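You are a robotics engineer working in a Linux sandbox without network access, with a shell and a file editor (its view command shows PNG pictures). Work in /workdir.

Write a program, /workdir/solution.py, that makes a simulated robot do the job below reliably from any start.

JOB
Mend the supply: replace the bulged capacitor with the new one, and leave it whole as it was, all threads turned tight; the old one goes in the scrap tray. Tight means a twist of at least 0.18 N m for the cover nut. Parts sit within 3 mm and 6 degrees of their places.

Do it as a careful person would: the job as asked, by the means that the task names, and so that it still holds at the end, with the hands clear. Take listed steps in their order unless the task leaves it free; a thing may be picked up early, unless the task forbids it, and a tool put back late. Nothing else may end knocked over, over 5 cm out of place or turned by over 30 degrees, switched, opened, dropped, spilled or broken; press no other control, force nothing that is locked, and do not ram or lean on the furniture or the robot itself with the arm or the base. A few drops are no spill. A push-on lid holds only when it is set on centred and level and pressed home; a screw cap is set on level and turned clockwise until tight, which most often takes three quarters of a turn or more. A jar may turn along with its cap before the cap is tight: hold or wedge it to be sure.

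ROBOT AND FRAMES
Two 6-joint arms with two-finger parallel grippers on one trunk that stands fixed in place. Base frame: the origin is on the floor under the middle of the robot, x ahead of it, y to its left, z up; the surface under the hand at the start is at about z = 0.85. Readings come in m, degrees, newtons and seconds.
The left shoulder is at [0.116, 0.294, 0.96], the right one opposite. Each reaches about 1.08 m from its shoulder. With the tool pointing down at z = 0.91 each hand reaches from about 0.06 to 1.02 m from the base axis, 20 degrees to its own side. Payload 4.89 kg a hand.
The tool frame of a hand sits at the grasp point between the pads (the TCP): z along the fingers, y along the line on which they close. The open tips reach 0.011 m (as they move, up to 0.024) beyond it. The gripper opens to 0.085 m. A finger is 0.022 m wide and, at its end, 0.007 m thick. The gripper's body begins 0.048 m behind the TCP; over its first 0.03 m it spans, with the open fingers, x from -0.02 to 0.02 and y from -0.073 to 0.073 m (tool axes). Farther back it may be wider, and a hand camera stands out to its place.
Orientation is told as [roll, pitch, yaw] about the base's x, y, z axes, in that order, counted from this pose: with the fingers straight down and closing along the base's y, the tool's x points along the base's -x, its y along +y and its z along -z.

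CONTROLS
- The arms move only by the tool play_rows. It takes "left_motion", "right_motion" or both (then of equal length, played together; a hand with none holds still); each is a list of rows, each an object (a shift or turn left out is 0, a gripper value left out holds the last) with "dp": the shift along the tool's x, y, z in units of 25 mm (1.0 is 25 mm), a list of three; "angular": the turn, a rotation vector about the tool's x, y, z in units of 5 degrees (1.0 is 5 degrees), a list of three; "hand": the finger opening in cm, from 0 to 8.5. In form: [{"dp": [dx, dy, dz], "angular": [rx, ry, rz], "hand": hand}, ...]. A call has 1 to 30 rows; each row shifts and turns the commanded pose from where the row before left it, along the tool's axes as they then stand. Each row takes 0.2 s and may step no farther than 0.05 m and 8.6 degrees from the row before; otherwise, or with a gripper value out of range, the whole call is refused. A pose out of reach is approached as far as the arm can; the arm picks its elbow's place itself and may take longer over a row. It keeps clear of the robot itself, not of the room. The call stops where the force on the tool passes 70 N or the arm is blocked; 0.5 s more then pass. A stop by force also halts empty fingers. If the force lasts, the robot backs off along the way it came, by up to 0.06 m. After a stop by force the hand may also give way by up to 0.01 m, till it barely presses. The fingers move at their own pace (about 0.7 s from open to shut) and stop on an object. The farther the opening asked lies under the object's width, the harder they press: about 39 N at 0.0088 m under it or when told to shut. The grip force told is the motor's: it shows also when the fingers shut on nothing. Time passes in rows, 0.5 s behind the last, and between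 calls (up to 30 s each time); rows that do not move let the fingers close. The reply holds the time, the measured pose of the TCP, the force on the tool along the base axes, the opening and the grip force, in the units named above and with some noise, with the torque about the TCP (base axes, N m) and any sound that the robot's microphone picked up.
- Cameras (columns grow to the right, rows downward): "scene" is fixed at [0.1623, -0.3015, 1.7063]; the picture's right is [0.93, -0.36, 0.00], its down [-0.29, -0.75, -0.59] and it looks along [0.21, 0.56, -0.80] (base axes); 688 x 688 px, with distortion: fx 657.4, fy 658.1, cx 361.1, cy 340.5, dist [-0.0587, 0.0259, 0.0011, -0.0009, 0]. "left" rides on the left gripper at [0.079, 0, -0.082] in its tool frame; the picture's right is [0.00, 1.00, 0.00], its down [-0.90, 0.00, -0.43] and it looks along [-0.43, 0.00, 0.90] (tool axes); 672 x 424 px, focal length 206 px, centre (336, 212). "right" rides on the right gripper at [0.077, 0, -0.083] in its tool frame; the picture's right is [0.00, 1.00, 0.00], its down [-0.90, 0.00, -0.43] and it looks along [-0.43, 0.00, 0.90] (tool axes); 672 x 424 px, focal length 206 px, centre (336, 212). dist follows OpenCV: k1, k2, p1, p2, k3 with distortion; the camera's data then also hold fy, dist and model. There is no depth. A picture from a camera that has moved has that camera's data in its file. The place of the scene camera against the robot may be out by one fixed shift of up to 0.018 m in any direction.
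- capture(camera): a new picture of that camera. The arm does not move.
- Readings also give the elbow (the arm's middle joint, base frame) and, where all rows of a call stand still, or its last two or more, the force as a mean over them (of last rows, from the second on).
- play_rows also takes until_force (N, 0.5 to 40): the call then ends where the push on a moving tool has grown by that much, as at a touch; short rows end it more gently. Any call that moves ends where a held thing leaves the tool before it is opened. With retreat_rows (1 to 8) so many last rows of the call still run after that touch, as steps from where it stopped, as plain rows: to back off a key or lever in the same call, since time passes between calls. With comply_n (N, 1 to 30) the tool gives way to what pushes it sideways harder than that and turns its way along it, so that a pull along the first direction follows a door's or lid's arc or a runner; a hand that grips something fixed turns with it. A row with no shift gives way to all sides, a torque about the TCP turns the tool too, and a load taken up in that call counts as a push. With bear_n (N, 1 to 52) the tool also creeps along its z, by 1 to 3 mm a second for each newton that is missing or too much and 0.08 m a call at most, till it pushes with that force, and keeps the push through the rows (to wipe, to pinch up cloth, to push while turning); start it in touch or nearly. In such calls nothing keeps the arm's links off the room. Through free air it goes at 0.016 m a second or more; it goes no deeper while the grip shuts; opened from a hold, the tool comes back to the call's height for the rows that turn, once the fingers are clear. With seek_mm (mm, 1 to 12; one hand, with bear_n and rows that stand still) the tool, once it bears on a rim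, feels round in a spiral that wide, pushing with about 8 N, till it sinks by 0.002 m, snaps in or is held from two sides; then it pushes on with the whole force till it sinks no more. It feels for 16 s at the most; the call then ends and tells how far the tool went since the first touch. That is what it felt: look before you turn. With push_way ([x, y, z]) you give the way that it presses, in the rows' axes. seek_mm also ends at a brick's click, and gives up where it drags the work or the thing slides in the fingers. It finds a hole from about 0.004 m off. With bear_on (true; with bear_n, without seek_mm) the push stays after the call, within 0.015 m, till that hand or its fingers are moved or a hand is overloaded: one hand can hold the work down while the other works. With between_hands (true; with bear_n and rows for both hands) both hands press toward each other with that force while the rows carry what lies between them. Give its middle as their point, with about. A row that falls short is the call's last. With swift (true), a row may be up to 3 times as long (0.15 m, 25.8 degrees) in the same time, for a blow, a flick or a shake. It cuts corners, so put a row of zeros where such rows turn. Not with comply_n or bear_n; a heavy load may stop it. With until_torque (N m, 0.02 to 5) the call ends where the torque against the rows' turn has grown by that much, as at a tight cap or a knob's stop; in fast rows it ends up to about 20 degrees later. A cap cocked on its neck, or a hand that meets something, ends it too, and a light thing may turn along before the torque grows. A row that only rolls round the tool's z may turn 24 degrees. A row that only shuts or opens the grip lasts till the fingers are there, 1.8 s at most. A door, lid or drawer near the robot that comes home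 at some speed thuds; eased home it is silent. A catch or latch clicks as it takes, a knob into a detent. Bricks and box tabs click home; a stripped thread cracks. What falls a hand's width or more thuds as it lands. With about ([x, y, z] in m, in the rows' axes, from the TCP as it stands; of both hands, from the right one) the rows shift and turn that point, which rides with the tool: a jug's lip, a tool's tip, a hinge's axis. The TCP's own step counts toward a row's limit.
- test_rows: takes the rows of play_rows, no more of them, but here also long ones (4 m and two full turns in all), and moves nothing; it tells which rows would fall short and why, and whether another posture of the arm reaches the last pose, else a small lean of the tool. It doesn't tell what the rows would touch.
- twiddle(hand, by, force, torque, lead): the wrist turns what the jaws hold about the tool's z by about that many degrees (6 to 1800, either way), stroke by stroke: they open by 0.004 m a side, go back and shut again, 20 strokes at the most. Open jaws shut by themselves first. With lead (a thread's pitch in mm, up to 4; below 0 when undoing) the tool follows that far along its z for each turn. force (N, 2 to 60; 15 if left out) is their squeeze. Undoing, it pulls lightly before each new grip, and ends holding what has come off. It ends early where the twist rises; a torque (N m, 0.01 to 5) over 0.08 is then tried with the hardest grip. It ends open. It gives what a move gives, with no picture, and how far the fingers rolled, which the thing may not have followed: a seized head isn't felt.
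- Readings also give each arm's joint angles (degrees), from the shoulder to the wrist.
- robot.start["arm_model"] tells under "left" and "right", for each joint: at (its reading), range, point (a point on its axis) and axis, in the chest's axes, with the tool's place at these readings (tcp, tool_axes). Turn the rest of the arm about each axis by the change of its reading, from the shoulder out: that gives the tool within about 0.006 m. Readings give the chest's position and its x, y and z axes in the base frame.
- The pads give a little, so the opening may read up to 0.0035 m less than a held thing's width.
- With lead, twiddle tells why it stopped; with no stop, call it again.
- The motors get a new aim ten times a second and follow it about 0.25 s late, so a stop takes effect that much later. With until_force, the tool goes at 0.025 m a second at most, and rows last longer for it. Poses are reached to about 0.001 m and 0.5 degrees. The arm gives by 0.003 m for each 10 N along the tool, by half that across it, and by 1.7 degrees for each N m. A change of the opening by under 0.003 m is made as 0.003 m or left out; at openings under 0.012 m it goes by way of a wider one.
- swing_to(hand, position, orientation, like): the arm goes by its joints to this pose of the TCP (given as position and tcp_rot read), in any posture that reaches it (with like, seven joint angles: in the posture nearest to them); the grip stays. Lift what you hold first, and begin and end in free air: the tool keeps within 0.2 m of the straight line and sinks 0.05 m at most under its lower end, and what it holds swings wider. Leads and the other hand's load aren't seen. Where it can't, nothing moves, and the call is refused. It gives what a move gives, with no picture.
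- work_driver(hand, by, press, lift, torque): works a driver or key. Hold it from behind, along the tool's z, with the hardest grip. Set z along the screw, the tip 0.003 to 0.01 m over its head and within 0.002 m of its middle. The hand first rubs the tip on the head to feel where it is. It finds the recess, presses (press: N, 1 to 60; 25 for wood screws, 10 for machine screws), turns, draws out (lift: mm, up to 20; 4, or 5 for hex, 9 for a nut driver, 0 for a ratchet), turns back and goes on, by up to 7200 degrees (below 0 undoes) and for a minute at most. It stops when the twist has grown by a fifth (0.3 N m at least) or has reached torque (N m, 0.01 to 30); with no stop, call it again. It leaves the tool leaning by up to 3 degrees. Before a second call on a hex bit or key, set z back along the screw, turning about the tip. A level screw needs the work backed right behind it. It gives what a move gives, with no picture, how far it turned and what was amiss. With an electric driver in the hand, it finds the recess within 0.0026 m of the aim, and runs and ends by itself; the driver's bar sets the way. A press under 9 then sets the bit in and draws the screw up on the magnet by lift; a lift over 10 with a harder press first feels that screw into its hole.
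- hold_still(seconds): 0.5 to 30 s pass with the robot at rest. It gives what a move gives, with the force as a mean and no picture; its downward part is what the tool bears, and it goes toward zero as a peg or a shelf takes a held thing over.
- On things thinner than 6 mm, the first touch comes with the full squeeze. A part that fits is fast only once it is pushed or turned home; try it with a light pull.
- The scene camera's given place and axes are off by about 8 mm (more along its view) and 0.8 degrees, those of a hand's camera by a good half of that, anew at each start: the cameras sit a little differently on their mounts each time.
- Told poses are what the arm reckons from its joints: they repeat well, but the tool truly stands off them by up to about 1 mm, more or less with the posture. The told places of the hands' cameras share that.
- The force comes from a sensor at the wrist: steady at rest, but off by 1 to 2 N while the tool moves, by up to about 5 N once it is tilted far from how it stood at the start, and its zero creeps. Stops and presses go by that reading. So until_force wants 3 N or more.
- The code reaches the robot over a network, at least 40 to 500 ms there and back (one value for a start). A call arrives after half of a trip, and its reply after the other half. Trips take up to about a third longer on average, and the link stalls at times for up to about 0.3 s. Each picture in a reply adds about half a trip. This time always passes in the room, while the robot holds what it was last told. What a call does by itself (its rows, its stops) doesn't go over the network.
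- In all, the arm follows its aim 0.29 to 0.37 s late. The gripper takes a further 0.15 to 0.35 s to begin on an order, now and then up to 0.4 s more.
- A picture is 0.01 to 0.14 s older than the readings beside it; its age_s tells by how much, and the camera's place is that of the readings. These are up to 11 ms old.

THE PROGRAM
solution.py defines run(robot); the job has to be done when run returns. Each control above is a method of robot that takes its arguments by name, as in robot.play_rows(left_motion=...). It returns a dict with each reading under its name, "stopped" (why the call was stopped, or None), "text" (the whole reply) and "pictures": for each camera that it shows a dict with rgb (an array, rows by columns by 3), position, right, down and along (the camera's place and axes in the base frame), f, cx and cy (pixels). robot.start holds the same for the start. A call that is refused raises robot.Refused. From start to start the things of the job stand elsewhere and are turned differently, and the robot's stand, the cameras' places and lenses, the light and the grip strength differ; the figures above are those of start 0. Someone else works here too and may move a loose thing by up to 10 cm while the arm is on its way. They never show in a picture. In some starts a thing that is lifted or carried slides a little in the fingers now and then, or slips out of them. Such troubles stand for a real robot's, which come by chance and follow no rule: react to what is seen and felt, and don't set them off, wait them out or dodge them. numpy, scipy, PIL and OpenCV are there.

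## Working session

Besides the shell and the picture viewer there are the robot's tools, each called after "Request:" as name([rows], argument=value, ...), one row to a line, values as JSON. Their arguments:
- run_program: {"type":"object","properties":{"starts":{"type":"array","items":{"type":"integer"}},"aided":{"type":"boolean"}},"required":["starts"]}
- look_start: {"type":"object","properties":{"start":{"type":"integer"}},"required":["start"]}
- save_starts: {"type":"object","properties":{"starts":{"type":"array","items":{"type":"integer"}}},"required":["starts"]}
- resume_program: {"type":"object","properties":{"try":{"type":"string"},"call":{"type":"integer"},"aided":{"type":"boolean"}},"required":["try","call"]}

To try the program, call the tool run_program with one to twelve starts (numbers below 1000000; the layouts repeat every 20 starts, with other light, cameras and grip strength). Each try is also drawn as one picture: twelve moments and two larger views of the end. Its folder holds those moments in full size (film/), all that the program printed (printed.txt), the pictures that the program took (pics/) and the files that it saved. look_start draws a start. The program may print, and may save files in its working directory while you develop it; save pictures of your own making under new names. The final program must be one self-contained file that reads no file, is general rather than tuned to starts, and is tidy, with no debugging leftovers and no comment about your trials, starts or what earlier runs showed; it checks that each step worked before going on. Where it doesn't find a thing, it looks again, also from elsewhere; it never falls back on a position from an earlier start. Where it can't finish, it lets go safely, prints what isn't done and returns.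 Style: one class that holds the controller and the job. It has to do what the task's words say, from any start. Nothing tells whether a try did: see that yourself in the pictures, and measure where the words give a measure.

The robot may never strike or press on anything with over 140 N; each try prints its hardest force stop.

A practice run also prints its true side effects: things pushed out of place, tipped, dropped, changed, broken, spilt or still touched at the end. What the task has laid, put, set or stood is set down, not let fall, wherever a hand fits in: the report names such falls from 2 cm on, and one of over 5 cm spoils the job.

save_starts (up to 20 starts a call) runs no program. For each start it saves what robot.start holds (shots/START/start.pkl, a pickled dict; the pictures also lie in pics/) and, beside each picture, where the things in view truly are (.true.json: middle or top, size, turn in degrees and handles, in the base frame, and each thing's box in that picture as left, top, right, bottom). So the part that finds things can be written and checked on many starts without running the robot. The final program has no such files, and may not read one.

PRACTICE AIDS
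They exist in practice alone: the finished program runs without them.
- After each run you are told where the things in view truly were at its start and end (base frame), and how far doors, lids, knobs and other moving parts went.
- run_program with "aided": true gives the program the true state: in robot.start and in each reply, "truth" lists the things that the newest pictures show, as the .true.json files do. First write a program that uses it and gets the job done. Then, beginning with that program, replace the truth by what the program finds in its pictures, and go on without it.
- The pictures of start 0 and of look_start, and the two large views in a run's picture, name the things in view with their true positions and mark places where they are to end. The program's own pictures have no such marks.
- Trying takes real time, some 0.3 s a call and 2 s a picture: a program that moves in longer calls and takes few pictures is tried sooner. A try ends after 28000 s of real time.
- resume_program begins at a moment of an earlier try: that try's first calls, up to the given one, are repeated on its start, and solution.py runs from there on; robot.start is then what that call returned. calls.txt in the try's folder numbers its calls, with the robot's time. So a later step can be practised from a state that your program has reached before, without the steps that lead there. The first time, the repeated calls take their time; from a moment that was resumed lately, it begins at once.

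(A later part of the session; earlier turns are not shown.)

Request:
run_program(starts=[8,11,6,15,12,3], aided=true)

```text
start 8: the program ran to its end; ended at 67 s after 35 calls; force stops 0; side effects: none; picture: runs/014_start8/film.png
truly, at the start (base frame, m): capacitor cover middle [0.466, 0.01, 0.908], turned -90.0 degrees; smoothing capacitor middle [0.466, 0.056, 0.89], turned -90.0 degrees; new capacitor middle [0.456, -0.234, 0.862], turned 175.0 degrees; smoothing capacitor middle [0.466, -0.036, 0.89], turned -90.0 degrees; cover nut middle [0.466, 0.092, 0.928], turned -90.0 degrees; cover nut middle [0.466, -0.072, 0.928], turned -90.0 degrees; bulged capacitor middle [0.466, 0.01, 0.89], turned -90.0 degrees; scrap tray top [0.463, 0.216, 0.854], turned -74.0 degrees; tester switch middle [0.655, -0.263, 0.908], slid to 0.0 (shut 0.0, open 0.014); print key middle [0.681, 0.285, 0.907], slid to -0.0 (shut 0.0, open 0.002); printer switch middle [0.683, 0.217, 0.913], slid to 0.0 (shut 0.0, open 0.014); tester start key middle [0.658, -0.215, 0.902], slid to -0.0 (shut 0.0, open 0.002); tester dial middle [0.718, -0.225, 0.909], turned to 0.0 degrees (shut 0.0, open 120.0); tester cover middle [0.664, -0.128, 0.92], turned to -0.0 degrees (shut 0.0, open 100.0); printer lid middle [0.753, 0.25, 0.908], turned to -0.0 degrees (shut 0.0, open 100.0); small foam holder middle [0.566, -0.202, 0.86], turned -117.0 degrees
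truly, at the end (base frame, m): capacitor cover middle [0.466, 0.01, 0.908], turned -90.0 degrees; smoothing capacitor middle [0.466, 0.056, 0.89], turned -90.0 degrees; new capacitor middle [0.456, -0.234, 0.862], turned 175.0 degrees; smoothing capacitor middle [0.466, -0.036, 0.89], turned -90.0 degrees; cover nut middle [0.466, 0.092, 0.928], turned -90.0 degrees; cover nut middle [0.466, -0.072, 0.928], turned -90.0 degrees; bulged capacitor middle [0.466, 0.01, 0.89], turned -90.0 degrees; scrap tray top [0.463, 0.216, 0.854], turned -74.0 degrees; 1000 microfarad 16 volt radial capacitor middle [0.67, 0.425, 0.86], turned 8.0 degrees; reject tray middle [0.67, 0.425, 0.861], turned -90.0 degrees; 1000 microfarad 16 volt radial capacitor middle [0.67, 0.399, 0.86], turned 16.0 degrees; tester switch middle [0.655, -0.263, 0.908], slid to 0.0 (shut 0.0, open 0.014); print key middle [0.681, 0.285, 0.907], slid to -0.0 (shut 0.0, open 0.002); scrap tray middle [0.463, 0.216, 0.863], turned -74.0 degrees; tester start key middle [0.658, -0.215, 0.902], slid to -0.0 (shut 0.0, open 0.002); small foam holder middle [0.566, -0.202, 0.86], turned -117.0 degrees
truly, parts that move: tester switch slides from 0 (shut) to 14 (open) mm: 0 at the start, 0 to 0 on the way, 0 at the end; print key slides from 0 (shut) to 2 (open) mm: -0 at the start, -0 to -0 on the way, -0 at the end; printer switch slides from 0 (shut) to 14 (open) mm: 0 at the start, 0 to 0 on the way, 0 at the end; tester start key slides from 0 (shut) to 2 (open) mm: -0 at the start, -0 to -0 on the way, -0 at the end; tester dial turns from 0 (shut) to 120 (open) degrees: 0 at the start, 0 to 0 on the way, 0 at the end; tester cover turns from 0 (shut) to 100 (open) degrees: -0 at the start, -0 to -0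 on the way, -0 at the end; printer lid turns from 0 (shut) to 100 (open) degrees: -0 at the start, -0 to -0 on the way, -0 at the end; parts scale tare button slides from 0 (shut) to 2 (open) mm: -0 at the start, -0 to -0 on the way, -0 at the end
right [0.5154, -0.1093, 1.1195] [-0.2, 0.0, -0.1] [20.3, 5.9, 0.0, 87.2, 93.1, 90.2, 20.4] 
right [0.5265, 0.0105, 0.9902] [-0.1, 0.0, 0.0] [30.5, 20.6, 0.0, 88.1, 108.6, 90.1, 30.6] 
right [0.5059, 0.0393, 1.0012] [30.2, -0.1, 0.4] [23.3, 13.6, 0.0, 104.5, 130.9, 62.4, 26.0] 
right [0.506, -0.0203, 1.0198] [-24.8, -0.2, -0.2] [36.8, 24.6, 0.0, 77.2, 86.3, 109.7, 39.8] 
right [0.4655, -0.0396, 0.9998] [-0.4, -0.2, -90.2] [29.2, 10.0, 0.0, 100.3, 109.9, 90.0, 119.4] 
right [0.4668, 0.0594, 0.9999] [0.1, 0.3, 90.0] [37.5, 19.5, 0.0, 88.1, 107.3, 90.2, -52.6] 
right [0.4154, 0.01, 1.01] [-0.4, -0.1, 170.1] [36.4, 9.4, 0.0, 99.5, 109.2, 89.7, -133.7] 
left [0.5152, 0.1296, 1.1206] [0.0, -0.1, 0.1] [18.2, 4.2, 0.0, 88.9, 93.2, 90.0, 18.3] 
left [0.5249, 0.0104, 0.9899] [0.0, -0.1, 0.1] [28.9, 18.6, 0.0, 90.9, 109.6, 90.1, 29.0] 
left [0.5063, -0.0197, 1.0003] [-30.0, 0.2, -0.3] [21.3, 12.2, 0.0, 106.1, 129.8, 62.1, 24.0] 
left [0.5059, 0.0398, 1.0199] [24.9, 0.1, 0.0] [35.4, 22.7, 0.0, 80.0, 87.6, 110.0, 38.1] 
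left [0.4661, 0.0598, 1.0003] [0.0, -0.2, 90.1] [27.3, 8.1, 0.0, 102.5, 110.5, 90.1, 117.5] 
left [0.4662, -0.0392, 0.9999] [0.0, 0.2, -90.0] [35.9, 17.4, 0.0, 91.0, 108.2, 90.1, -54.0] 
left [0.4156, 0.0098, 1.0098] [0.5, -0.1, -170.0] [34.6, 7.4, 0.0, 102.0, 109.7, 89.6, -135.4]

start 11: the program ran to its end; ended at 72 s after 35 calls; force stops 0; side effects: none; picture: runs/014_start11/film.png
truly, at the start (base frame, m): capacitor cover middle [0.366, -0.04, 0.908], turned -90.0 degrees; smoothing capacitor middle [0.366, 0.006, 0.89], turned -90.0 degrees; new capacitor middle [0.345, -0.289, 0.862], turned 31.0 degrees; smoothing capacitor middle [0.366, -0.086, 0.89], turned -90.0 degrees; cover nut middle [0.366, 0.042, 0.928], turned -90.0 degrees; cover nut middle [0.366, -0.122, 0.928], turned -90.0 degrees; bulged capacitor middle [0.366, -0.04, 0.89], turned -90.0 degrees; scrap tray top [0.348, 0.179, 0.854], turned -84.0 degrees; printer switch middle [0.583, 0.167, 0.913], slid to 0.0 (shut 0.0, open 0.014); tester cover middle [0.564, -0.178, 0.92], turned to -0.0 degrees (shut 0.0, open 100.0); print key middle [0.581, 0.235, 0.907], slid to -0.0 (shut 0.0, open 0.002); printer lid middle [0.653, 0.2, 0.908], turned to -0.0 degrees (shut 0.0, open 100.0); tester start key middle [0.558, -0.265, 0.902], slid to -0.0 (shut 0.0, open 0.002); tester dial middle [0.618, -0.275, 0.909], turned to 0.0 degrees (shut 0.0, open 120.0); tester switch middle [0.555, -0.313, 0.908], slid to 0.0 (shut 0.0, open 0.014); label printer middle [0.611, 0.2, 0.877], turned -90.0 degrees
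truly, at the end (base frame, m): capacitor cover middle [0.366, -0.04, 0.908], turned -90.0 degrees; smoothing capacitor middle [0.366, 0.006, 0.89], turned -90.0 degrees; new capacitor middle [0.345, -0.289, 0.862], turned 31.0 degrees; smoothing capacitor middle [0.366, -0.086, 0.89], turned -90.0 degrees; cover nut middle [0.366, 0.042, 0.928], turned -90.0 degrees; cover nut middle [0.366, -0.122, 0.928], turned -90.0 degrees; bulged capacitor middle [0.366, -0.04, 0.89], turned -90.0 degrees; scrap tray top [0.348, 0.179, 0.854], turned -84.0 degrees; tester switch middle [0.555, -0.313, 0.908], slid to 0.0 (shut 0.0, open 0.014); tester start key middle [0.558, -0.265, 0.902], slid to -0.0 (shut 0.0, open 0.002); tester dial middle [0.618, -0.275, 0.909], turned to 0.0 degrees (shut 0.0, open 120.0); print key middle [0.581, 0.235, 0.907], slid to -0.0 (shut 0.0, open 0.002); small foam holder middle [0.364, -0.227, 0.86], turned -122.0 degrees; capacitor tester middle [0.61, -0.24, 0.9], turned -90.0 degrees; tester cover middle [0.564, -0.178, 0.92], turned to -0.0 degrees (shut 0.0, open 100.0); printer switch middle [0.583, 0.167, 0.913], slid to 0.0 (shut 0.0, open 0.014)
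truly, parts that move: printer switch slides from 0 (shut) to 14 (open) mm: 0 at the start, 0 to 0 on the way, 0 at the end; tester cover turns from 0 (shut) to 100 (open) degrees: -0 at the start, -0 to -0 on the way, -0 at the end; print key slides from 0 (shut) to 2 (open) mm: -0 at the start, -0 to -0 on the way, -0 at the end; printer lid turns from 0 (shut) to 100 (open) degrees: -0 at the start, -0 to -0 on the way, -0 at the end; tester start key slides from 0 (shut) to 2 (open) mm: -0 at the start, -0 to -0 on the way, -0 at the end; tester dial turns from 0 (shut) to 120 (open) degrees: 0 at the start, 0 to 0 on the way, 0 at the end; tester switch slides from 0 (shut) to 14 (open) mm: 0 at the start, 0 to 0 on the way, 0 at the end; parts scale tare button slides from 0 (shut) to 2 (open) mm: -0 at the start, -0 to -0 on the way, -0 at the end
right [0.4155, -0.1596, 1.1201] [-0.1, -0.1, 0.0] [18.6, -9.8, 0.0, 102.2, 92.5, 90.1, 18.5] 
right [0.4257, -0.0397, 0.9895] [-0.1, 0.1, 0.0] [31.4, 6.6, 0.0, 105.9, 112.4, 90.1, 31.4] 
right [0.4068, -0.0101, 1.0007] [30.1, 0.0, 0.0] [22.5, -0.8, 0.0, 120.9, 132.6, 62.4, 25.6] 
right [0.4059, -0.07, 1.02] [-24.9, -0.1, -0.1] [38.9, 10.9, 0.0, 95.3, 90.0, 109.1, 41.8] 
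right [0.3658, -0.0907, 1.0] [-0.3, 0.1, -89.8] [29.6, -4.9, 0.0, 116.0, 110.9, 89.7, 119.4] 
right [0.3656, 0.0102, 1.0001] [-0.3, 0.1, 90.1] [40.0, 5.9, 0.0, 105.1, 111.3, 90.2, -50.1] 
right [0.3163, -0.0402, 1.0097] [-0.2, -0.2, 169.9] [38.8, -4.2, 0.0, 113.9, 109.7, 89.7, -131.1] 
left [0.4161, 0.0791, 1.12] [0.1, 0.0, -0.1] [28.0, -2.2, 0.0, 95.5, 93.2, 90.1, 27.9] 
left [0.4268, -0.0392, 0.9895] [0.1, 0.1, -0.1] [38.2, 14.5, 0.0, 96.4, 110.7, 90.0, 38.1] 
left [0.4061, -0.0708, 1.0003] [-30.3, 0.0, 0.4] [31.5, 7.5, 0.0, 113.5, 138.1, 64.6, 35.8] 
left [0.4055, -0.0095, 1.0204] [25.1, 0.0, 0.0] [44.8, 19.7, 0.0, 83.4, 84.9, 107.5, 47.6] 
left [0.366, 0.0101, 1.0] [-0.1, 0.0, 89.9] [38.1, 3.8, 0.0, 107.5, 111.3, 90.1, 128.0] 
left [0.367, -0.0899, 0.9992] [0.0, 0.4, -89.8] [46.1, 15.1, 0.0, 94.0, 108.8, 90.3, -43.7] 
left [0.3156, -0.0404, 1.0105] [0.2, -0.2, -170.0] [46.1, 5.3, 0.0, 104.2, 109.6, 89.7, -123.9]

start 6: the program ran to its end; ended at 58 s after 35 calls; force stops 0; side effects: none; picture: runs/014_start6/film.png
truly, at the start (base frame, m): capacitor cover middle [0.316, 0.06, 0.908], turned -90.0 degrees; smoothing capacitor middle [0.316, 0.106, 0.89], turned -90.0 degrees; new capacitor middle [0.25, -0.042, 0.862], turned -135.0 degrees; smoothing capacitor middle [0.316, 0.014, 0.89], turned -90.0 degrees; cover nut middle [0.316, 0.142, 0.928], turned -90.0 degrees; cover nut middle [0.316, -0.022, 0.928], turned -90.0 degrees; bulged capacitor middle [0.316, 0.06, 0.89], turned -90.0 degrees; scrap tray top [0.358, 0.311, 0.854], turned -114.0 degrees; print key middle [0.531, 0.335, 0.907], slid to -0.0 (shut 0.0, open 0.002); printer switch middle [0.533, 0.267, 0.913], slid to 0.0 (shut 0.0, open 0.014); printer lid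 middle [0.603, 0.3, 0.908], turned to -0.0 degrees (shut 0.0, open 100.0); 1000 microfarad 16 volt radial capacitor middle [0.52, 0.449, 0.86], turned 16.0 degrees; 1000 microfarad 16 volt radial capacitor middle [0.52, 0.475, 0.86], turned 8.0 degrees; reject tray middle [0.52, 0.475, 0.861], turned -90.0 degrees; tester cover middle [0.514, -0.078, 0.92], turned to -0.0 degrees (shut 0.0, open 100.0); label printer middle [0.561, 0.3, 0.877], turned -90.0 degrees
truly, at the end (base frame, m): capacitor cover middle [0.316, 0.06, 0.908], turned -90.0 degrees; smoothing capacitor middle [0.316, 0.106, 0.89], turned -90.0 degrees; new capacitor middle [0.25, -0.042, 0.862], turned -135.0 degrees; smoothing capacitor middle [0.316, 0.014, 0.89], turned -90.0 degrees; cover nut middle [0.316, 0.142, 0.928], turned -90.0 degrees; cover nut middle [0.316, -0.022, 0.928], turned -90.0 degrees; bulged capacitor middle [0.316, 0.06, 0.89], turned -90.0 degrees; scrap tray top [0.358, 0.311, 0.854], turned -114.0 degrees; print key middle [0.531, 0.335, 0.907], slid to -0.0 (shut 0.0, open 0.002); 1000 microfarad 16 volt radial capacitor middle [0.52, 0.475, 0.86], turned 8.0 degrees; 1000 microfarad 16 volt radial capacitor middle [0.52, 0.501, 0.86], turned 0.0 degrees; 1000 microfarad 16 volt radial capacitor middle [0.52, 0.449, 0.86], turned 16.0 degrees; reject tray middle [0.52, 0.475, 0.861], turned -90.0 degrees; printer switch middle [0.533, 0.267, 0.913], slid to 0.0 (shut 0.0, open 0.014); printer lid middle [0.603, 0.3, 0.908], turned to -0.0 degrees (shut 0.0, open 100.0); weighing tray middle [0.625, 0.475, 0.861], turned -90.0 degrees
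truly, parts that move: print key slides from 0 (shut) to 2 (open) mm: -0 at the start, -0 to -0 on the way, -0 at the end; printer switch slides from 0 (shut) to 14 (open) mm: 0 at the start, 0 to 0 on the way, 0 at the end; printer lid turns from 0 (shut) to 100 (open) degrees: -0 at the start, -0 to -0 on the way, -0 at the end; tester cover turns from 0 (shut) to 100 (open) degrees: -0 at the start, -0 to -0 on the way, -0 at the end; tester start key slides from 0 (shut) to 2 (open) mm: -0 at the start, -0 to -0 on the way, -0 at the end; tester dial turns from 0 (shut) to 120 (open) degrees: 0 at the start, 0 to 0 on the way, 0 at the end; tester switch slides from 0 (shut) to 14 (open) mm: 0 at the start, 0 to 0 on the way, 0 at the end; parts scale tare button slides from 0 (shut) to 2 (open) mm: -0 at the start, -0 to -0 on the way, -0 at the end
right [0.3659, -0.0602, 1.12] [0.0, 0.0, 0.0] [33.1, -5.2, 0.0, 98.3, 93.1, 90.0, 33.1] 
right [0.375, 0.06, 0.9897] [-0.1, 0.1, 0.0] [43.2, 12.7, 0.0, 98.6, 111.2, 90.0, 43.2] 
right [0.3567, 0.0901, 1.0006] [30.0, -0.2, -0.1] [36.8, 5.6, 0.0, 116.0, 140.9, 66.5, 40.9] 
right [0.3565, 0.0304, 1.0202] [-25.0, 0.0, 0.1] [49.5, 18.7, 0.0, 84.5, 83.8, 106.0, 52.1] 
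right [0.315, 0.0094, 0.9991] [-0.3, 0.0, -90.1] [43.6, 2.3, 0.0, 109.1, 111.2, 89.8, 133.7] 
right [0.3165, 0.11, 1.0011] [0.0, 0.0, 90.0] [51.0, 14.0, 0.0, 95.2, 109.2, 90.0, -38.9] 
right [0.266, 0.0605, 1.0096] [-0.2, 0.0, 169.9] [51.9, 4.8, 0.0, 104.9, 109.9, 89.9, -118.0] 
left [0.3656, 0.18, 1.1192] [0.2, 0.0, 0.0] [18.1, -17.3, 0.0, 107.9, 90.6, 90.2, 18.1] 
left [0.3758, 0.0592, 0.9905] [0.2, 0.1, 0.0] [32.6, 0.0, 0.0, 112.9, 112.7, 90.1, 32.6] 
left [0.3569, 0.0304, 1.001] [-30.3, 0.1, 0.0] [22.4, -8.5, 0.0, 127.8, 131.8, 62.1, 25.5] 
left [0.3555, 0.09, 1.0195] [24.9, -0.2, -0.1] [40.9, 4.7, 0.0, 102.5, 90.5, 108.7, 43.6] 
left [0.3163, 0.1098, 0.9997] [-0.1, -0.2, 90.2] [31.1, -12.0, 0.0, 122.0, 109.9, 90.2, 121.3] 
left [0.3155, 0.0106, 1.0003] [0.0, 0.2, -90.2] [42.0, -0.1, 0.0, 111.4, 111.2, 90.1, -48.2] 
left [0.2664, 0.0594, 1.0098] [0.0, 0.1, -169.9] [41.5, -10.6, 0.0, 119.4, 108.9, 90.1, -128.5]

start 15: the program ran to its end; ended at 69 s after 35 calls; force stops 0; side effects: none; picture: runs/014_start15/film.png
truly, at the start (base frame, m): capacitor cover middle [0.516, -0.04, 0.908], turned -90.0 degrees; smoothing capacitor middle [0.516, 0.006, 0.89], turned -90.0 degrees; new capacitor middle [0.581, -0.241, 0.862], turned -168.0 degrees; smoothing capacitor middle [0.516, -0.086, 0.89], turned -90.0 degrees; cover nut middle [0.516, 0.042, 0.928], turned -90.0 degrees; cover nut middle [0.516, -0.122, 0.928], turned -90.0 degrees; bulged capacitor middle [0.516, -0.04, 0.89], turned -90.0 degrees; scrap tray top [0.505, 0.18, 0.854], turned -12.0 degrees; scrap tray middle [0.505, 0.18, 0.863], turned -12.0 degrees; print key middle [0.731, 0.235, 0.907], slid to -0.0 (shut 0.0, open 0.002); printer switch middle [0.733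, 0.167, 0.913], slid to 0.0 (shut 0.0, open 0.014); small foam holder middle [0.476, -0.271, 0.86], turned -78.0 degrees; tester switch middle [0.705, -0.313, 0.908], slid to 0.0 (shut 0.0, open 0.014); tester start key middle [0.708, -0.265, 0.902], slid to -0.0 (shut 0.0, open 0.002); tester cover middle [0.714, -0.178, 0.92], turned to -0.0 degrees (shut 0.0, open 100.0); 1000 microfarad 16 volt radial capacitor middle [0.72, 0.349, 0.86], turned 16.0 degrees
truly, at the end (base frame, m): capacitor cover middle [0.516, -0.04, 0.908], turned -90.0 degrees; smoothing capacitor middle [0.516, 0.006, 0.89], turned -90.0 degrees; new capacitor middle [0.581, -0.241, 0.862], turned -168.0 degrees; smoothing capacitor middle [0.516, -0.086, 0.89], turned -90.0 degrees; cover nut middle [0.516, 0.042, 0.928], turned -90.0 degrees; cover nut middle [0.516, -0.122, 0.928], turned -90.0 degrees; bulged capacitor middle [0.516, -0.04, 0.89], turned -90.0 degrees; scrap tray top [0.505, 0.18, 0.854], turned -12.0 degrees; small foam holder middle [0.476, -0.271, 0.86], turned -78.0 degrees; tester switch middle [0.705, -0.313, 0.908], slid to 0.0 (shut 0.0, open 0.014); 1000 microfarad 16 volt radial capacitor middle [0.72, 0.375, 0.86], turned 8.0 degrees; reject tray middle [0.72, 0.375, 0.861], turned -90.0 degrees; 1000 microfarad 16 volt radial capacitor middle [0.72, 0.349, 0.86], turned 16.0 degrees; tester start key middle [0.708, -0.265, 0.902], slid to -0.0 (shut 0.0, open 0.002); scrap tray middle [0.505, 0.18, 0.863], turned -12.0 degrees; print key middle [0.731, 0.235, 0.907], slid to -0.0 (shut 0.0, open 0.002)
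truly, parts that move: print key slides from 0 (shut) to 2 (open) mm: -0 at the start, -0 to -0 on the way, -0 at the end; printer switch slides from 0 (shut) to 14 (open) mm: 0 at the start, 0 to 0 on the way, 0 at the end; tester switch slides from 0 (shut) to 14 (open) mm: 0 at the start, 0 to 0 on the way, 0 at the end; tester start key slides from 0 (shut) to 2 (open) mm: -0 at the start, -0 to -0 on the way, -0 at the end; tester cover turns from 0 (shut) to 100 (open) degrees: -0 at the start, -0 to -0 on the way, -0 at the end; tester dial turns from 0 (shut) to 120 (open) degrees: 0 at the start, 0 to 0 on the way, 0 at the end; parts scale tare button slides from 0 (shut) to 2 (open) mm: -0 at the start, -0 to -0 on the way, -0 at the end; printer lid turns from 0 (shut) to 100 (open) degrees: -0 at the start, -0 to -0 on the way, -0 at the end
right [0.5661, -0.1601, 1.1193] [-0.1, 0.1, 0.0] [13.6, 8.3, 0.0, 84.5, 92.7, 90.1, 13.6] 
right [0.5764, -0.0397, 0.9908] [-0.1, 0.1, 0.0] [24.3, 21.4, 0.0, 86.8, 108.2, 90.1, 24.4] 
right [0.5558, -0.0102, 1.0002] [30.1, -0.3, -0.2] [16.8, 14.9, 0.0, 102.2, 126.9, 61.5, 19.3] 
right [0.5567, -0.0698, 1.0199] [-24.6, 0.0, 0.0] [30.7, 24.6, 0.0, 77.7, 89.1, 111.0, 33.2] 
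right [0.5159, -0.0906, 1.0003] [-0.1, -0.1, -89.9] [22.1, 10.7, 0.0, 99.4, 110.0, 90.1, 112.0] 
right [0.5161, 0.0103, 0.9999] [0.0, 0.2, 89.9] [31.0, 19.2, 0.0, 88.5, 107.7, 90.1, -58.8] 
right [0.4657, -0.0404, 1.0101] [-0.4, -0.2, 170.2] [28.9, 9.2, 0.0, 99.8, 109.1, 89.5, -141.3] 
left [0.5663, 0.0804, 1.1185] [0.3, 0.0, -0.1] [21.2, 14.1, 0.0, 77.6, 91.6, 90.2, 21.2] 
left [0.5775, -0.04, 0.9905] [0.1, -0.1, 0.3] [30.5, 28.2, 0.0, 76.9, 105.2, 90.2, 30.9] 
left [0.5559, -0.0697, 1.0008] [-30.1, -0.2, 0.1] [24.1, 20.9, 0.0, 94.8, 129.3, 62.9, 27.4] 
left [0.5553, -0.01, 1.0195] [24.7, -0.1, 0.0] [36.4, 32.6, 0.0, 65.1, 82.5, 109.7, 39.0] 
left [0.5162, 0.0103, 0.9999] [0.4, -0.1, 89.9] [29.3, 17.5, 0.0, 90.7, 107.8, 89.9, 119.2] 
left [0.5172, -0.0898, 0.9998] [0.3, 0.2, -89.5] [37.0, 26.8, 0.0, 77.6, 104.6, 90.3, -52.6] 
left [0.466, -0.0397, 1.0094] [0.2, -0.1, -170.3] [35.8, 16.9, 0.0, 90.2, 107.2, 89.8, -134.5]

start 12: the program ran to its end; ended at 57 s after 35 calls; force stops 0; side effects: none; picture: runs/014_start12/film.png
truly, at the start (base frame, m): capacitor cover middle [0.416, -0.04, 0.908], turned -90.0 degrees; smoothing capacitor middle [0.416, 0.006, 0.89], turned -90.0 degrees; new capacitor middle [0.515, -0.045, 0.862], turned 94.0 degrees; smoothing capacitor middle [0.416, -0.086, 0.89], turned -90.0 degrees; cover nut middle [0.416, 0.042, 0.928], turned -90.0 degrees; cover nut middle [0.416, -0.122, 0.928], turned -90.0 degrees; bulged capacitor middle [0.416, -0.04, 0.89], turned -90.0 degrees; scrap tray top [0.434, 0.211, 0.854], turned -99.0 degrees; tester cover middle [0.614, -0.178, 0.92], turned to -0.0 degrees (shut 0.0, open 100.0); tester start key middle [0.608, -0.265, 0.902], slid to -0.0 (shut 0.0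, open 0.002); tester switch middle [0.605, -0.313, 0.908], slid to 0.0 (shut 0.0, open 0.014); tester dial middle [0.668, -0.275, 0.909], turned to 0.0 degrees (shut 0.0, open 120.0); capacitor tester middle [0.66, -0.24, 0.9], turned -90.0 degrees; print key middle [0.631, 0.235, 0.907], slid to -0.0 (shut 0.0, open 0.002); small foam holder middle [0.372, -0.255, 0.86], turned -66.0 degrees; printer switch middle [0.633, 0.167, 0.913], slid to 0.0 (shut 0.0, open 0.014)
truly, at the end (base frame, m): capacitor cover middle [0.416, -0.04, 0.908], turned -90.0 degrees; smoothing capacitor middle [0.416, 0.006, 0.89], turned -90.0 degrees; new capacitor middle [0.515, -0.045, 0.862], turned 94.0 degrees; smoothing capacitor middle [0.416, -0.086, 0.89], turned -90.0 degrees; cover nut middle [0.416, 0.042, 0.928], turned -90.0 degrees; cover nut middle [0.416, -0.122, 0.928], turned -90.0 degrees; bulged capacitor middle [0.416, -0.04, 0.89], turned -90.0 degrees; scrap tray top [0.434, 0.211, 0.854], turned -99.0 degrees; tester switch middle [0.605, -0.313, 0.908], slid to 0.0 (shut 0.0, open 0.014); tester start key middle [0.608, -0.265, 0.902], slid to -0.0 (shut 0.0, open 0.002); small foam holder middle [0.372, -0.255, 0.86], turned -66.0 degrees; print key middle [0.631, 0.235, 0.907], slid to -0.0 (shut 0.0, open 0.002); scrap tray middle [0.434, 0.211, 0.863], turned -99.0 degrees; tester cover middle [0.614, -0.178, 0.92], turned to -0.0 degrees (shut 0.0, open 100.0); capacitor tester middle [0.66, -0.24, 0.9], turned -90.0 degrees; printer switch middle [0.633, 0.167, 0.913], slid to 0.0 (shut 0.0, open 0.014)
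truly, parts that move: tester cover turns from 0 (shut) to 100 (open) degrees: -0 at the start, -0 to -0 on the way, -0 at the end; tester start key slides from 0 (shut) to 2 (open) mm: -0 at the start, -0 to -0 on the way, -0 at the end; tester switch slides from 0 (shut) to 14 (open) mm: 0 at the start, 0 to 0 on the way, 0 at the end; tester dial turns from 0 (shut) to 120 (open) degrees: 0 at the start, 0 to 0 on the way, 0 at the end; print key slides from 0 (shut) to 2 (open) mm: -0 at the start, -0 to -0 on the way, -0 at the end; printer switch slides from 0 (shut) to 14 (open) mm: 0 at the start, 0 to 0 on the way, 0 at the end; parts scale tare button slides from 0 (shut) to 2 (open) mm: -0 at the start, -0 to -0 on the way, -0 at the end; printer lid turns from 0 (shut) to 100 (open) degrees: -0 at the start, -0 to -0 on the way, -0 at the end
right [0.4662, -0.1605, 1.1193] [-0.2, 0.1, -0.1] [16.5, -3.7, 0.0, 97.0, 93.1, 90.2, 16.7] 
right [0.4756, -0.0395, 0.9908] [-0.2, 0.1, -0.1] [28.8, 11.4, 0.0, 100.1, 111.3, 90.1, 28.9] 
right [0.4558, -0.0101, 1.0003] [30.2, -0.1, 0.1] [20.2, 4.4, 0.0, 115.3, 131.0, 61.9, 22.9] 
right [0.4565, -0.0697, 1.0198] [-24.8, -0.3, 0.1] [35.9, 15.1, 0.0, 90.4, 90.6, 110.0, 38.6] 
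right [0.4158, -0.0908, 1.0] [-0.2, 0.0, -90.1] [26.7, 0.2, 0.0, 111.1, 111.1, 89.9, 116.7] 
right [0.4157, 0.0102, 1.0] [0.1, 0.0, 89.8] [36.5, 10.1, 0.0, 100.2, 110.2, 89.9, -53.3] 
right [0.3663, -0.0401, 1.0098] [0.0, 0.2, 170.0] [35.2, 0.0, 0.0, 109.9, 110.0, 90.1, -134.8] 
left [0.4656, 0.0793, 1.1204] [0.0, 0.0, -0.1] [25.4, 2.8, 0.0, 90.4, 93.2, 90.0, 25.3] 
left [0.4761, -0.0397, 0.9897] [0.1, 0.0, 0.0] [35.4, 18.7, 0.0, 90.8, 109.4, 90.1, 35.4] 
left [0.4569, -0.0699, 1.0005] [-30.2, -0.1, 0.1] [28.5, 11.8, 0.0, 107.8, 135.2, 63.8, 32.2] 
left [0.4563, -0.0106, 1.02] [25.0, 0.1, -0.3] [41.7, 23.7, 0.0, 78.1, 84.6, 108.4, 44.2] 
left [0.4155, 0.0103, 0.9998] [0.2, -0.1, 90.3] [34.7, 8.1, 0.0, 102.6, 110.5, 90.0, 125.0] 
left [0.4161, -0.0895, 0.9998] [0.2, 0.1, -90.0] [42.7, 18.4, 0.0, 89.6, 108.1, 90.2, -47.3] 
left [0.3662, -0.0402, 1.0093] [0.2, 0.0, -170.0] [42.3, 8.8, 0.0, 100.4, 109.4, 89.8, -127.8]

start 3: the program ran to its end; ended at 58 s after 35 calls; force stops 0; side effects: none; picture: runs/014_start3/film.png
truly, at the start (base frame, m): capacitor cover middle [0.466, -0.04, 0.908], turned -90.0 degrees; smoothing capacitor middle [0.466, 0.006, 0.89], turned -90.0 degrees; new capacitor middle [0.391, -0.075, 0.862], turned -80.0 degrees; smoothing capacitor middle [0.466, -0.086, 0.89], turned -90.0 degrees; cover nut middle [0.466, 0.042, 0.928], turned -90.0 degrees; cover nut middle [0.466, -0.122, 0.928], turned -90.0 degrees; bulged capacitor middle [0.466, -0.04, 0.89], turned -90.0 degrees; scrap tray top [0.513, 0.139, 0.854], turned -6.0 degrees; tester cover middle [0.664, -0.178, 0.92], turned to -0.0 degrees (shut 0.0, open 100.0); tester start key middle [0.658, -0.265, 0.902], slid to -0.0 (shut 0.0, open 0.002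); small foam holder middle [0.489, -0.254, 0.86], turned -79.0 degrees; tester switch middle [0.655, -0.313, 0.908], slid to 0.0 (shut 0.0, open 0.014); tester dial middle [0.718, -0.275, 0.909], turned to 0.0 degrees (shut 0.0, open 120.0); capacitor tester middle [0.71, -0.24, 0.9], turned -90.0 degrees; parts scale tare button middle [0.639, -0.055, 0.869], slid to -0.0 (shut 0.0, open 0.002); print key middle [0.681, 0.235, 0.907], slid to -0.0 (shut 0.0, open 0.002)
truly, at the end (base frame, m): capacitor cover middle [0.466, -0.04, 0.908], turned -90.0 degrees; smoothing capacitor middle [0.466, 0.006, 0.89], turned -90.0 degrees; new capacitor middle [0.391, -0.075, 0.862], turned -80.0 degrees; smoothing capacitor middle [0.466, -0.086, 0.89], turned -90.0 degrees; cover nut middle [0.466, 0.042, 0.928], turned -90.0 degrees; cover nut middle [0.466, -0.122, 0.928], turned -90.0 degrees; bulged capacitor middle [0.466, -0.04, 0.89], turned -90.0 degrees; scrap tray top [0.513, 0.139, 0.854], turned -6.0 degrees; tester switch middle [0.655, -0.313, 0.908], slid to 0.0 (shut 0.0, open 0.014); small foam holder middle [0.489, -0.254, 0.86], turned -79.0 degrees; 1000 microfarad 16 volt radial capacitor middle [0.67, 0.375, 0.86], turned 8.0 degrees; reject tray middle [0.67, 0.375, 0.861], turned -90.0 degrees; 1000 microfarad 16 volt radial capacitor middle [0.67, 0.349, 0.86], turned 16.0 degrees; tester start key middle [0.658, -0.265, 0.902], slid to -0.0 (shut 0.0, open 0.002); tester dial middle [0.718, -0.275, 0.909], turned to 0.0 degrees (shut 0.0, open 120.0); print key middle [0.681, 0.235, 0.907], slid to -0.0 (shut 0.0, open 0.002)
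truly, parts that move: tester cover turns from 0 (shut) to 100 (open) degrees: -0 at the start, -0 to -0 on the way, -0 at the end; tester start key slides from 0 (shut) to 2 (open) mm: -0 at the start, -0 to -0 on the way, -0 at the end; tester switch slides from 0 (shut) to 14 (open) mm: 0 at the start, 0 to 0 on the way, 0 at the end; tester dial turns from 0 (shut) to 120 (open) degrees: 0 at the start, 0 to 0 on the way, 0 at the end; parts scale tare button slides from 0 (shut) to 2 (open) mm: -0 at the start, -0 to -0 on the way, -0 at the end; print key slides from 0 (shut) to 2 (open) mm: -0 at the start, -0 to -0 on the way, -0 at the end; printer switch slides from 0 (shut) to 14 (open) mm: 0 at the start, 0 to 0 on the way, 0 at the end; printer lid turns from 0 (shut) to 100 (open) degrees: -0 at the start, -0 to -0 on the way, -0 at the end
right [0.5157, -0.1602, 1.1199] [-0.2, 0.1, 0.0] [15.0, 2.2, 0.0, 91.1, 93.2, 90.1, 15.0] 
right [0.5265, -0.039, 0.9904] [-0.2, 0.1, 0.0] [26.4, 16.4, 0.0, 93.8, 110.0, 90.1, 26.5] 
right [0.5062, -0.0108, 1.0006] [30.3, -0.1, -0.2] [18.2, 9.5, 0.0, 109.1, 129.1, 61.4, 21.0] 
right [0.5067, -0.07, 1.0196] [-25.0, -0.2, 0.0] [33.2, 19.8, 0.0, 84.5, 90.1, 110.8, 35.9] 
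right [0.4653, -0.0899, 1.0] [-0.1, 0.1, -89.8] [24.2, 5.3, 0.0, 105.8, 111.1, 89.9, 114.1] 
right [0.4667, 0.0102, 1.0007] [0.0, 0.2, 89.5] [33.6, 14.6, 0.0, 94.6, 109.1, 90.2, -56.0] 
right [0.4162, -0.0409, 1.0093] [-0.5, 0.0, 170.1] [31.7, 4.3, 0.0, 105.5, 110.2, 89.6, -138.4] 
left [0.5177, 0.0805, 1.1177] [0.1, 0.0, 0.4] [23.0, 8.5, 0.0, 84.5, 93.0, 90.1, 23.4] 
left [0.5257, -0.0399, 0.9901] [0.3, 0.1, -0.1] [32.9, 23.3, 0.0, 84.2, 107.3, 90.2, 32.8] 
left [0.5061, -0.0695, 1.001] [-30.1, -0.2, 0.0] [26.2, 16.2, 0.0, 101.6, 132.3, 63.3, 29.6] 
left [0.506, -0.0102, 1.0198] [24.6, 0.0, 0.1] [38.8, 27.9, 0.0, 72.2, 84.0, 108.9, 41.5] 
left [0.4662, 0.0104, 0.9995] [0.2, -0.2, 90.0] [31.8, 12.7, 0.0, 97.1, 109.5, 90.1, 121.9] 
left [0.466, -0.0905, 1.0001] [0.0, 0.2, -89.8] [39.7, 22.5, 0.0, 83.8, 106.2, 90.2, -50.1] 
left [0.4163, -0.0391, 1.0096] [0.4, 0.0, -170.1] [38.7, 12.5, 0.0, 95.9, 108.8, 89.8, -131.3]
```

```bash
cd /workdir; ls runs; cat runs/*_start6/printed.txt
```

```text
002_start8
003_start8
004_start8
005_start8
006_start8
007_start8
008_start8
009_start8
010_start8
011_start8
012_start8
013_start8
014_start11
014_start12
014_start15
014_start3
014_start6
014_start8
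right [0.3659, -0.0602, 1.12] [0.0, 0.0, 0.0] [33.1, -5.2, 0.0, 98.3, 93.1, 90.0, 33.1] 
right [0.375, 0.06, 0.9897] [-0.1, 0.1, 0.0] [43.2, 12.7, 0.0, 98.6, 111.2, 90.0, 43.2] 
right [0.3567, 0.0901, 1.0006] [30.0, -0.2, -0.1] [36.8, 5.6, 0.0, 116.0, 140.9, 66.5, 40.9] 
right [0.3565, 0.0304, 1.0202] [-25.0, 0.0, 0.1] [49.5, 18.7, 0.0, 84.5, 83.8, 106.0, 52.1] 
right [0.315, 0.0094, 0.9991] [-0.3, 0.0, -90.1] [43.6, 2.3, 0.0, 109.1, 111.2, 89.8, 133.7] 
right [0.3165, 0.11, 1.0011] [0.0, 0.0, 90.0] [51.0, 14.0, 0.0, 95.2, 109.2, 90.0, -38.9] 
right [0.266, 0.0605, 1.0096] [-0.2, 0.0, 169.9] [51.9, 4.8, 0.0, 104.9, 109.9, 89.9, -118.0] 
left [0.3656, 0.18, 1.1192] [0.2, 0.0, 0.0] [18.1, -17.3, 0.0, 107.9, 90.6, 90.2, 18.1] 
left [0.3758, 0.0592, 0.9905] [0.2, 0.1, 0.0] [32.6, 0.0, 0.0, 112.9, 112.7, 90.1, 32.6] 
left [0.3569, 0.0304, 1.001] [-30.3, 0.1, 0.0] [22.4, -8.5, 0.0, 127.8, 131.8, 62.1, 25.5] 
left [0.3555, 0.09, 1.0195] [24.9, -0.2, -0.1] [40.9, 4.7, 0.0, 102.5, 90.5, 108.7, 43.6] 
left [0.3163, 0.1098, 0.9997] [-0.1, -0.2, 90.2] [31.1, -12.0, 0.0, 122.0, 109.9, 90.2, 121.3] 
left [0.3155, 0.0106, 1.0003] [0.0, 0.2, -90.2] [42.0, -0.1, 0.0, 111.4, 111.2, 90.1, -48.2] 
left [0.2664, 0.0594, 1.0098] [0.0, 0.1, -169.9] [41.5, -10.6, 0.0, 119.4, 108.9, 90.1, -128.5] 
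```

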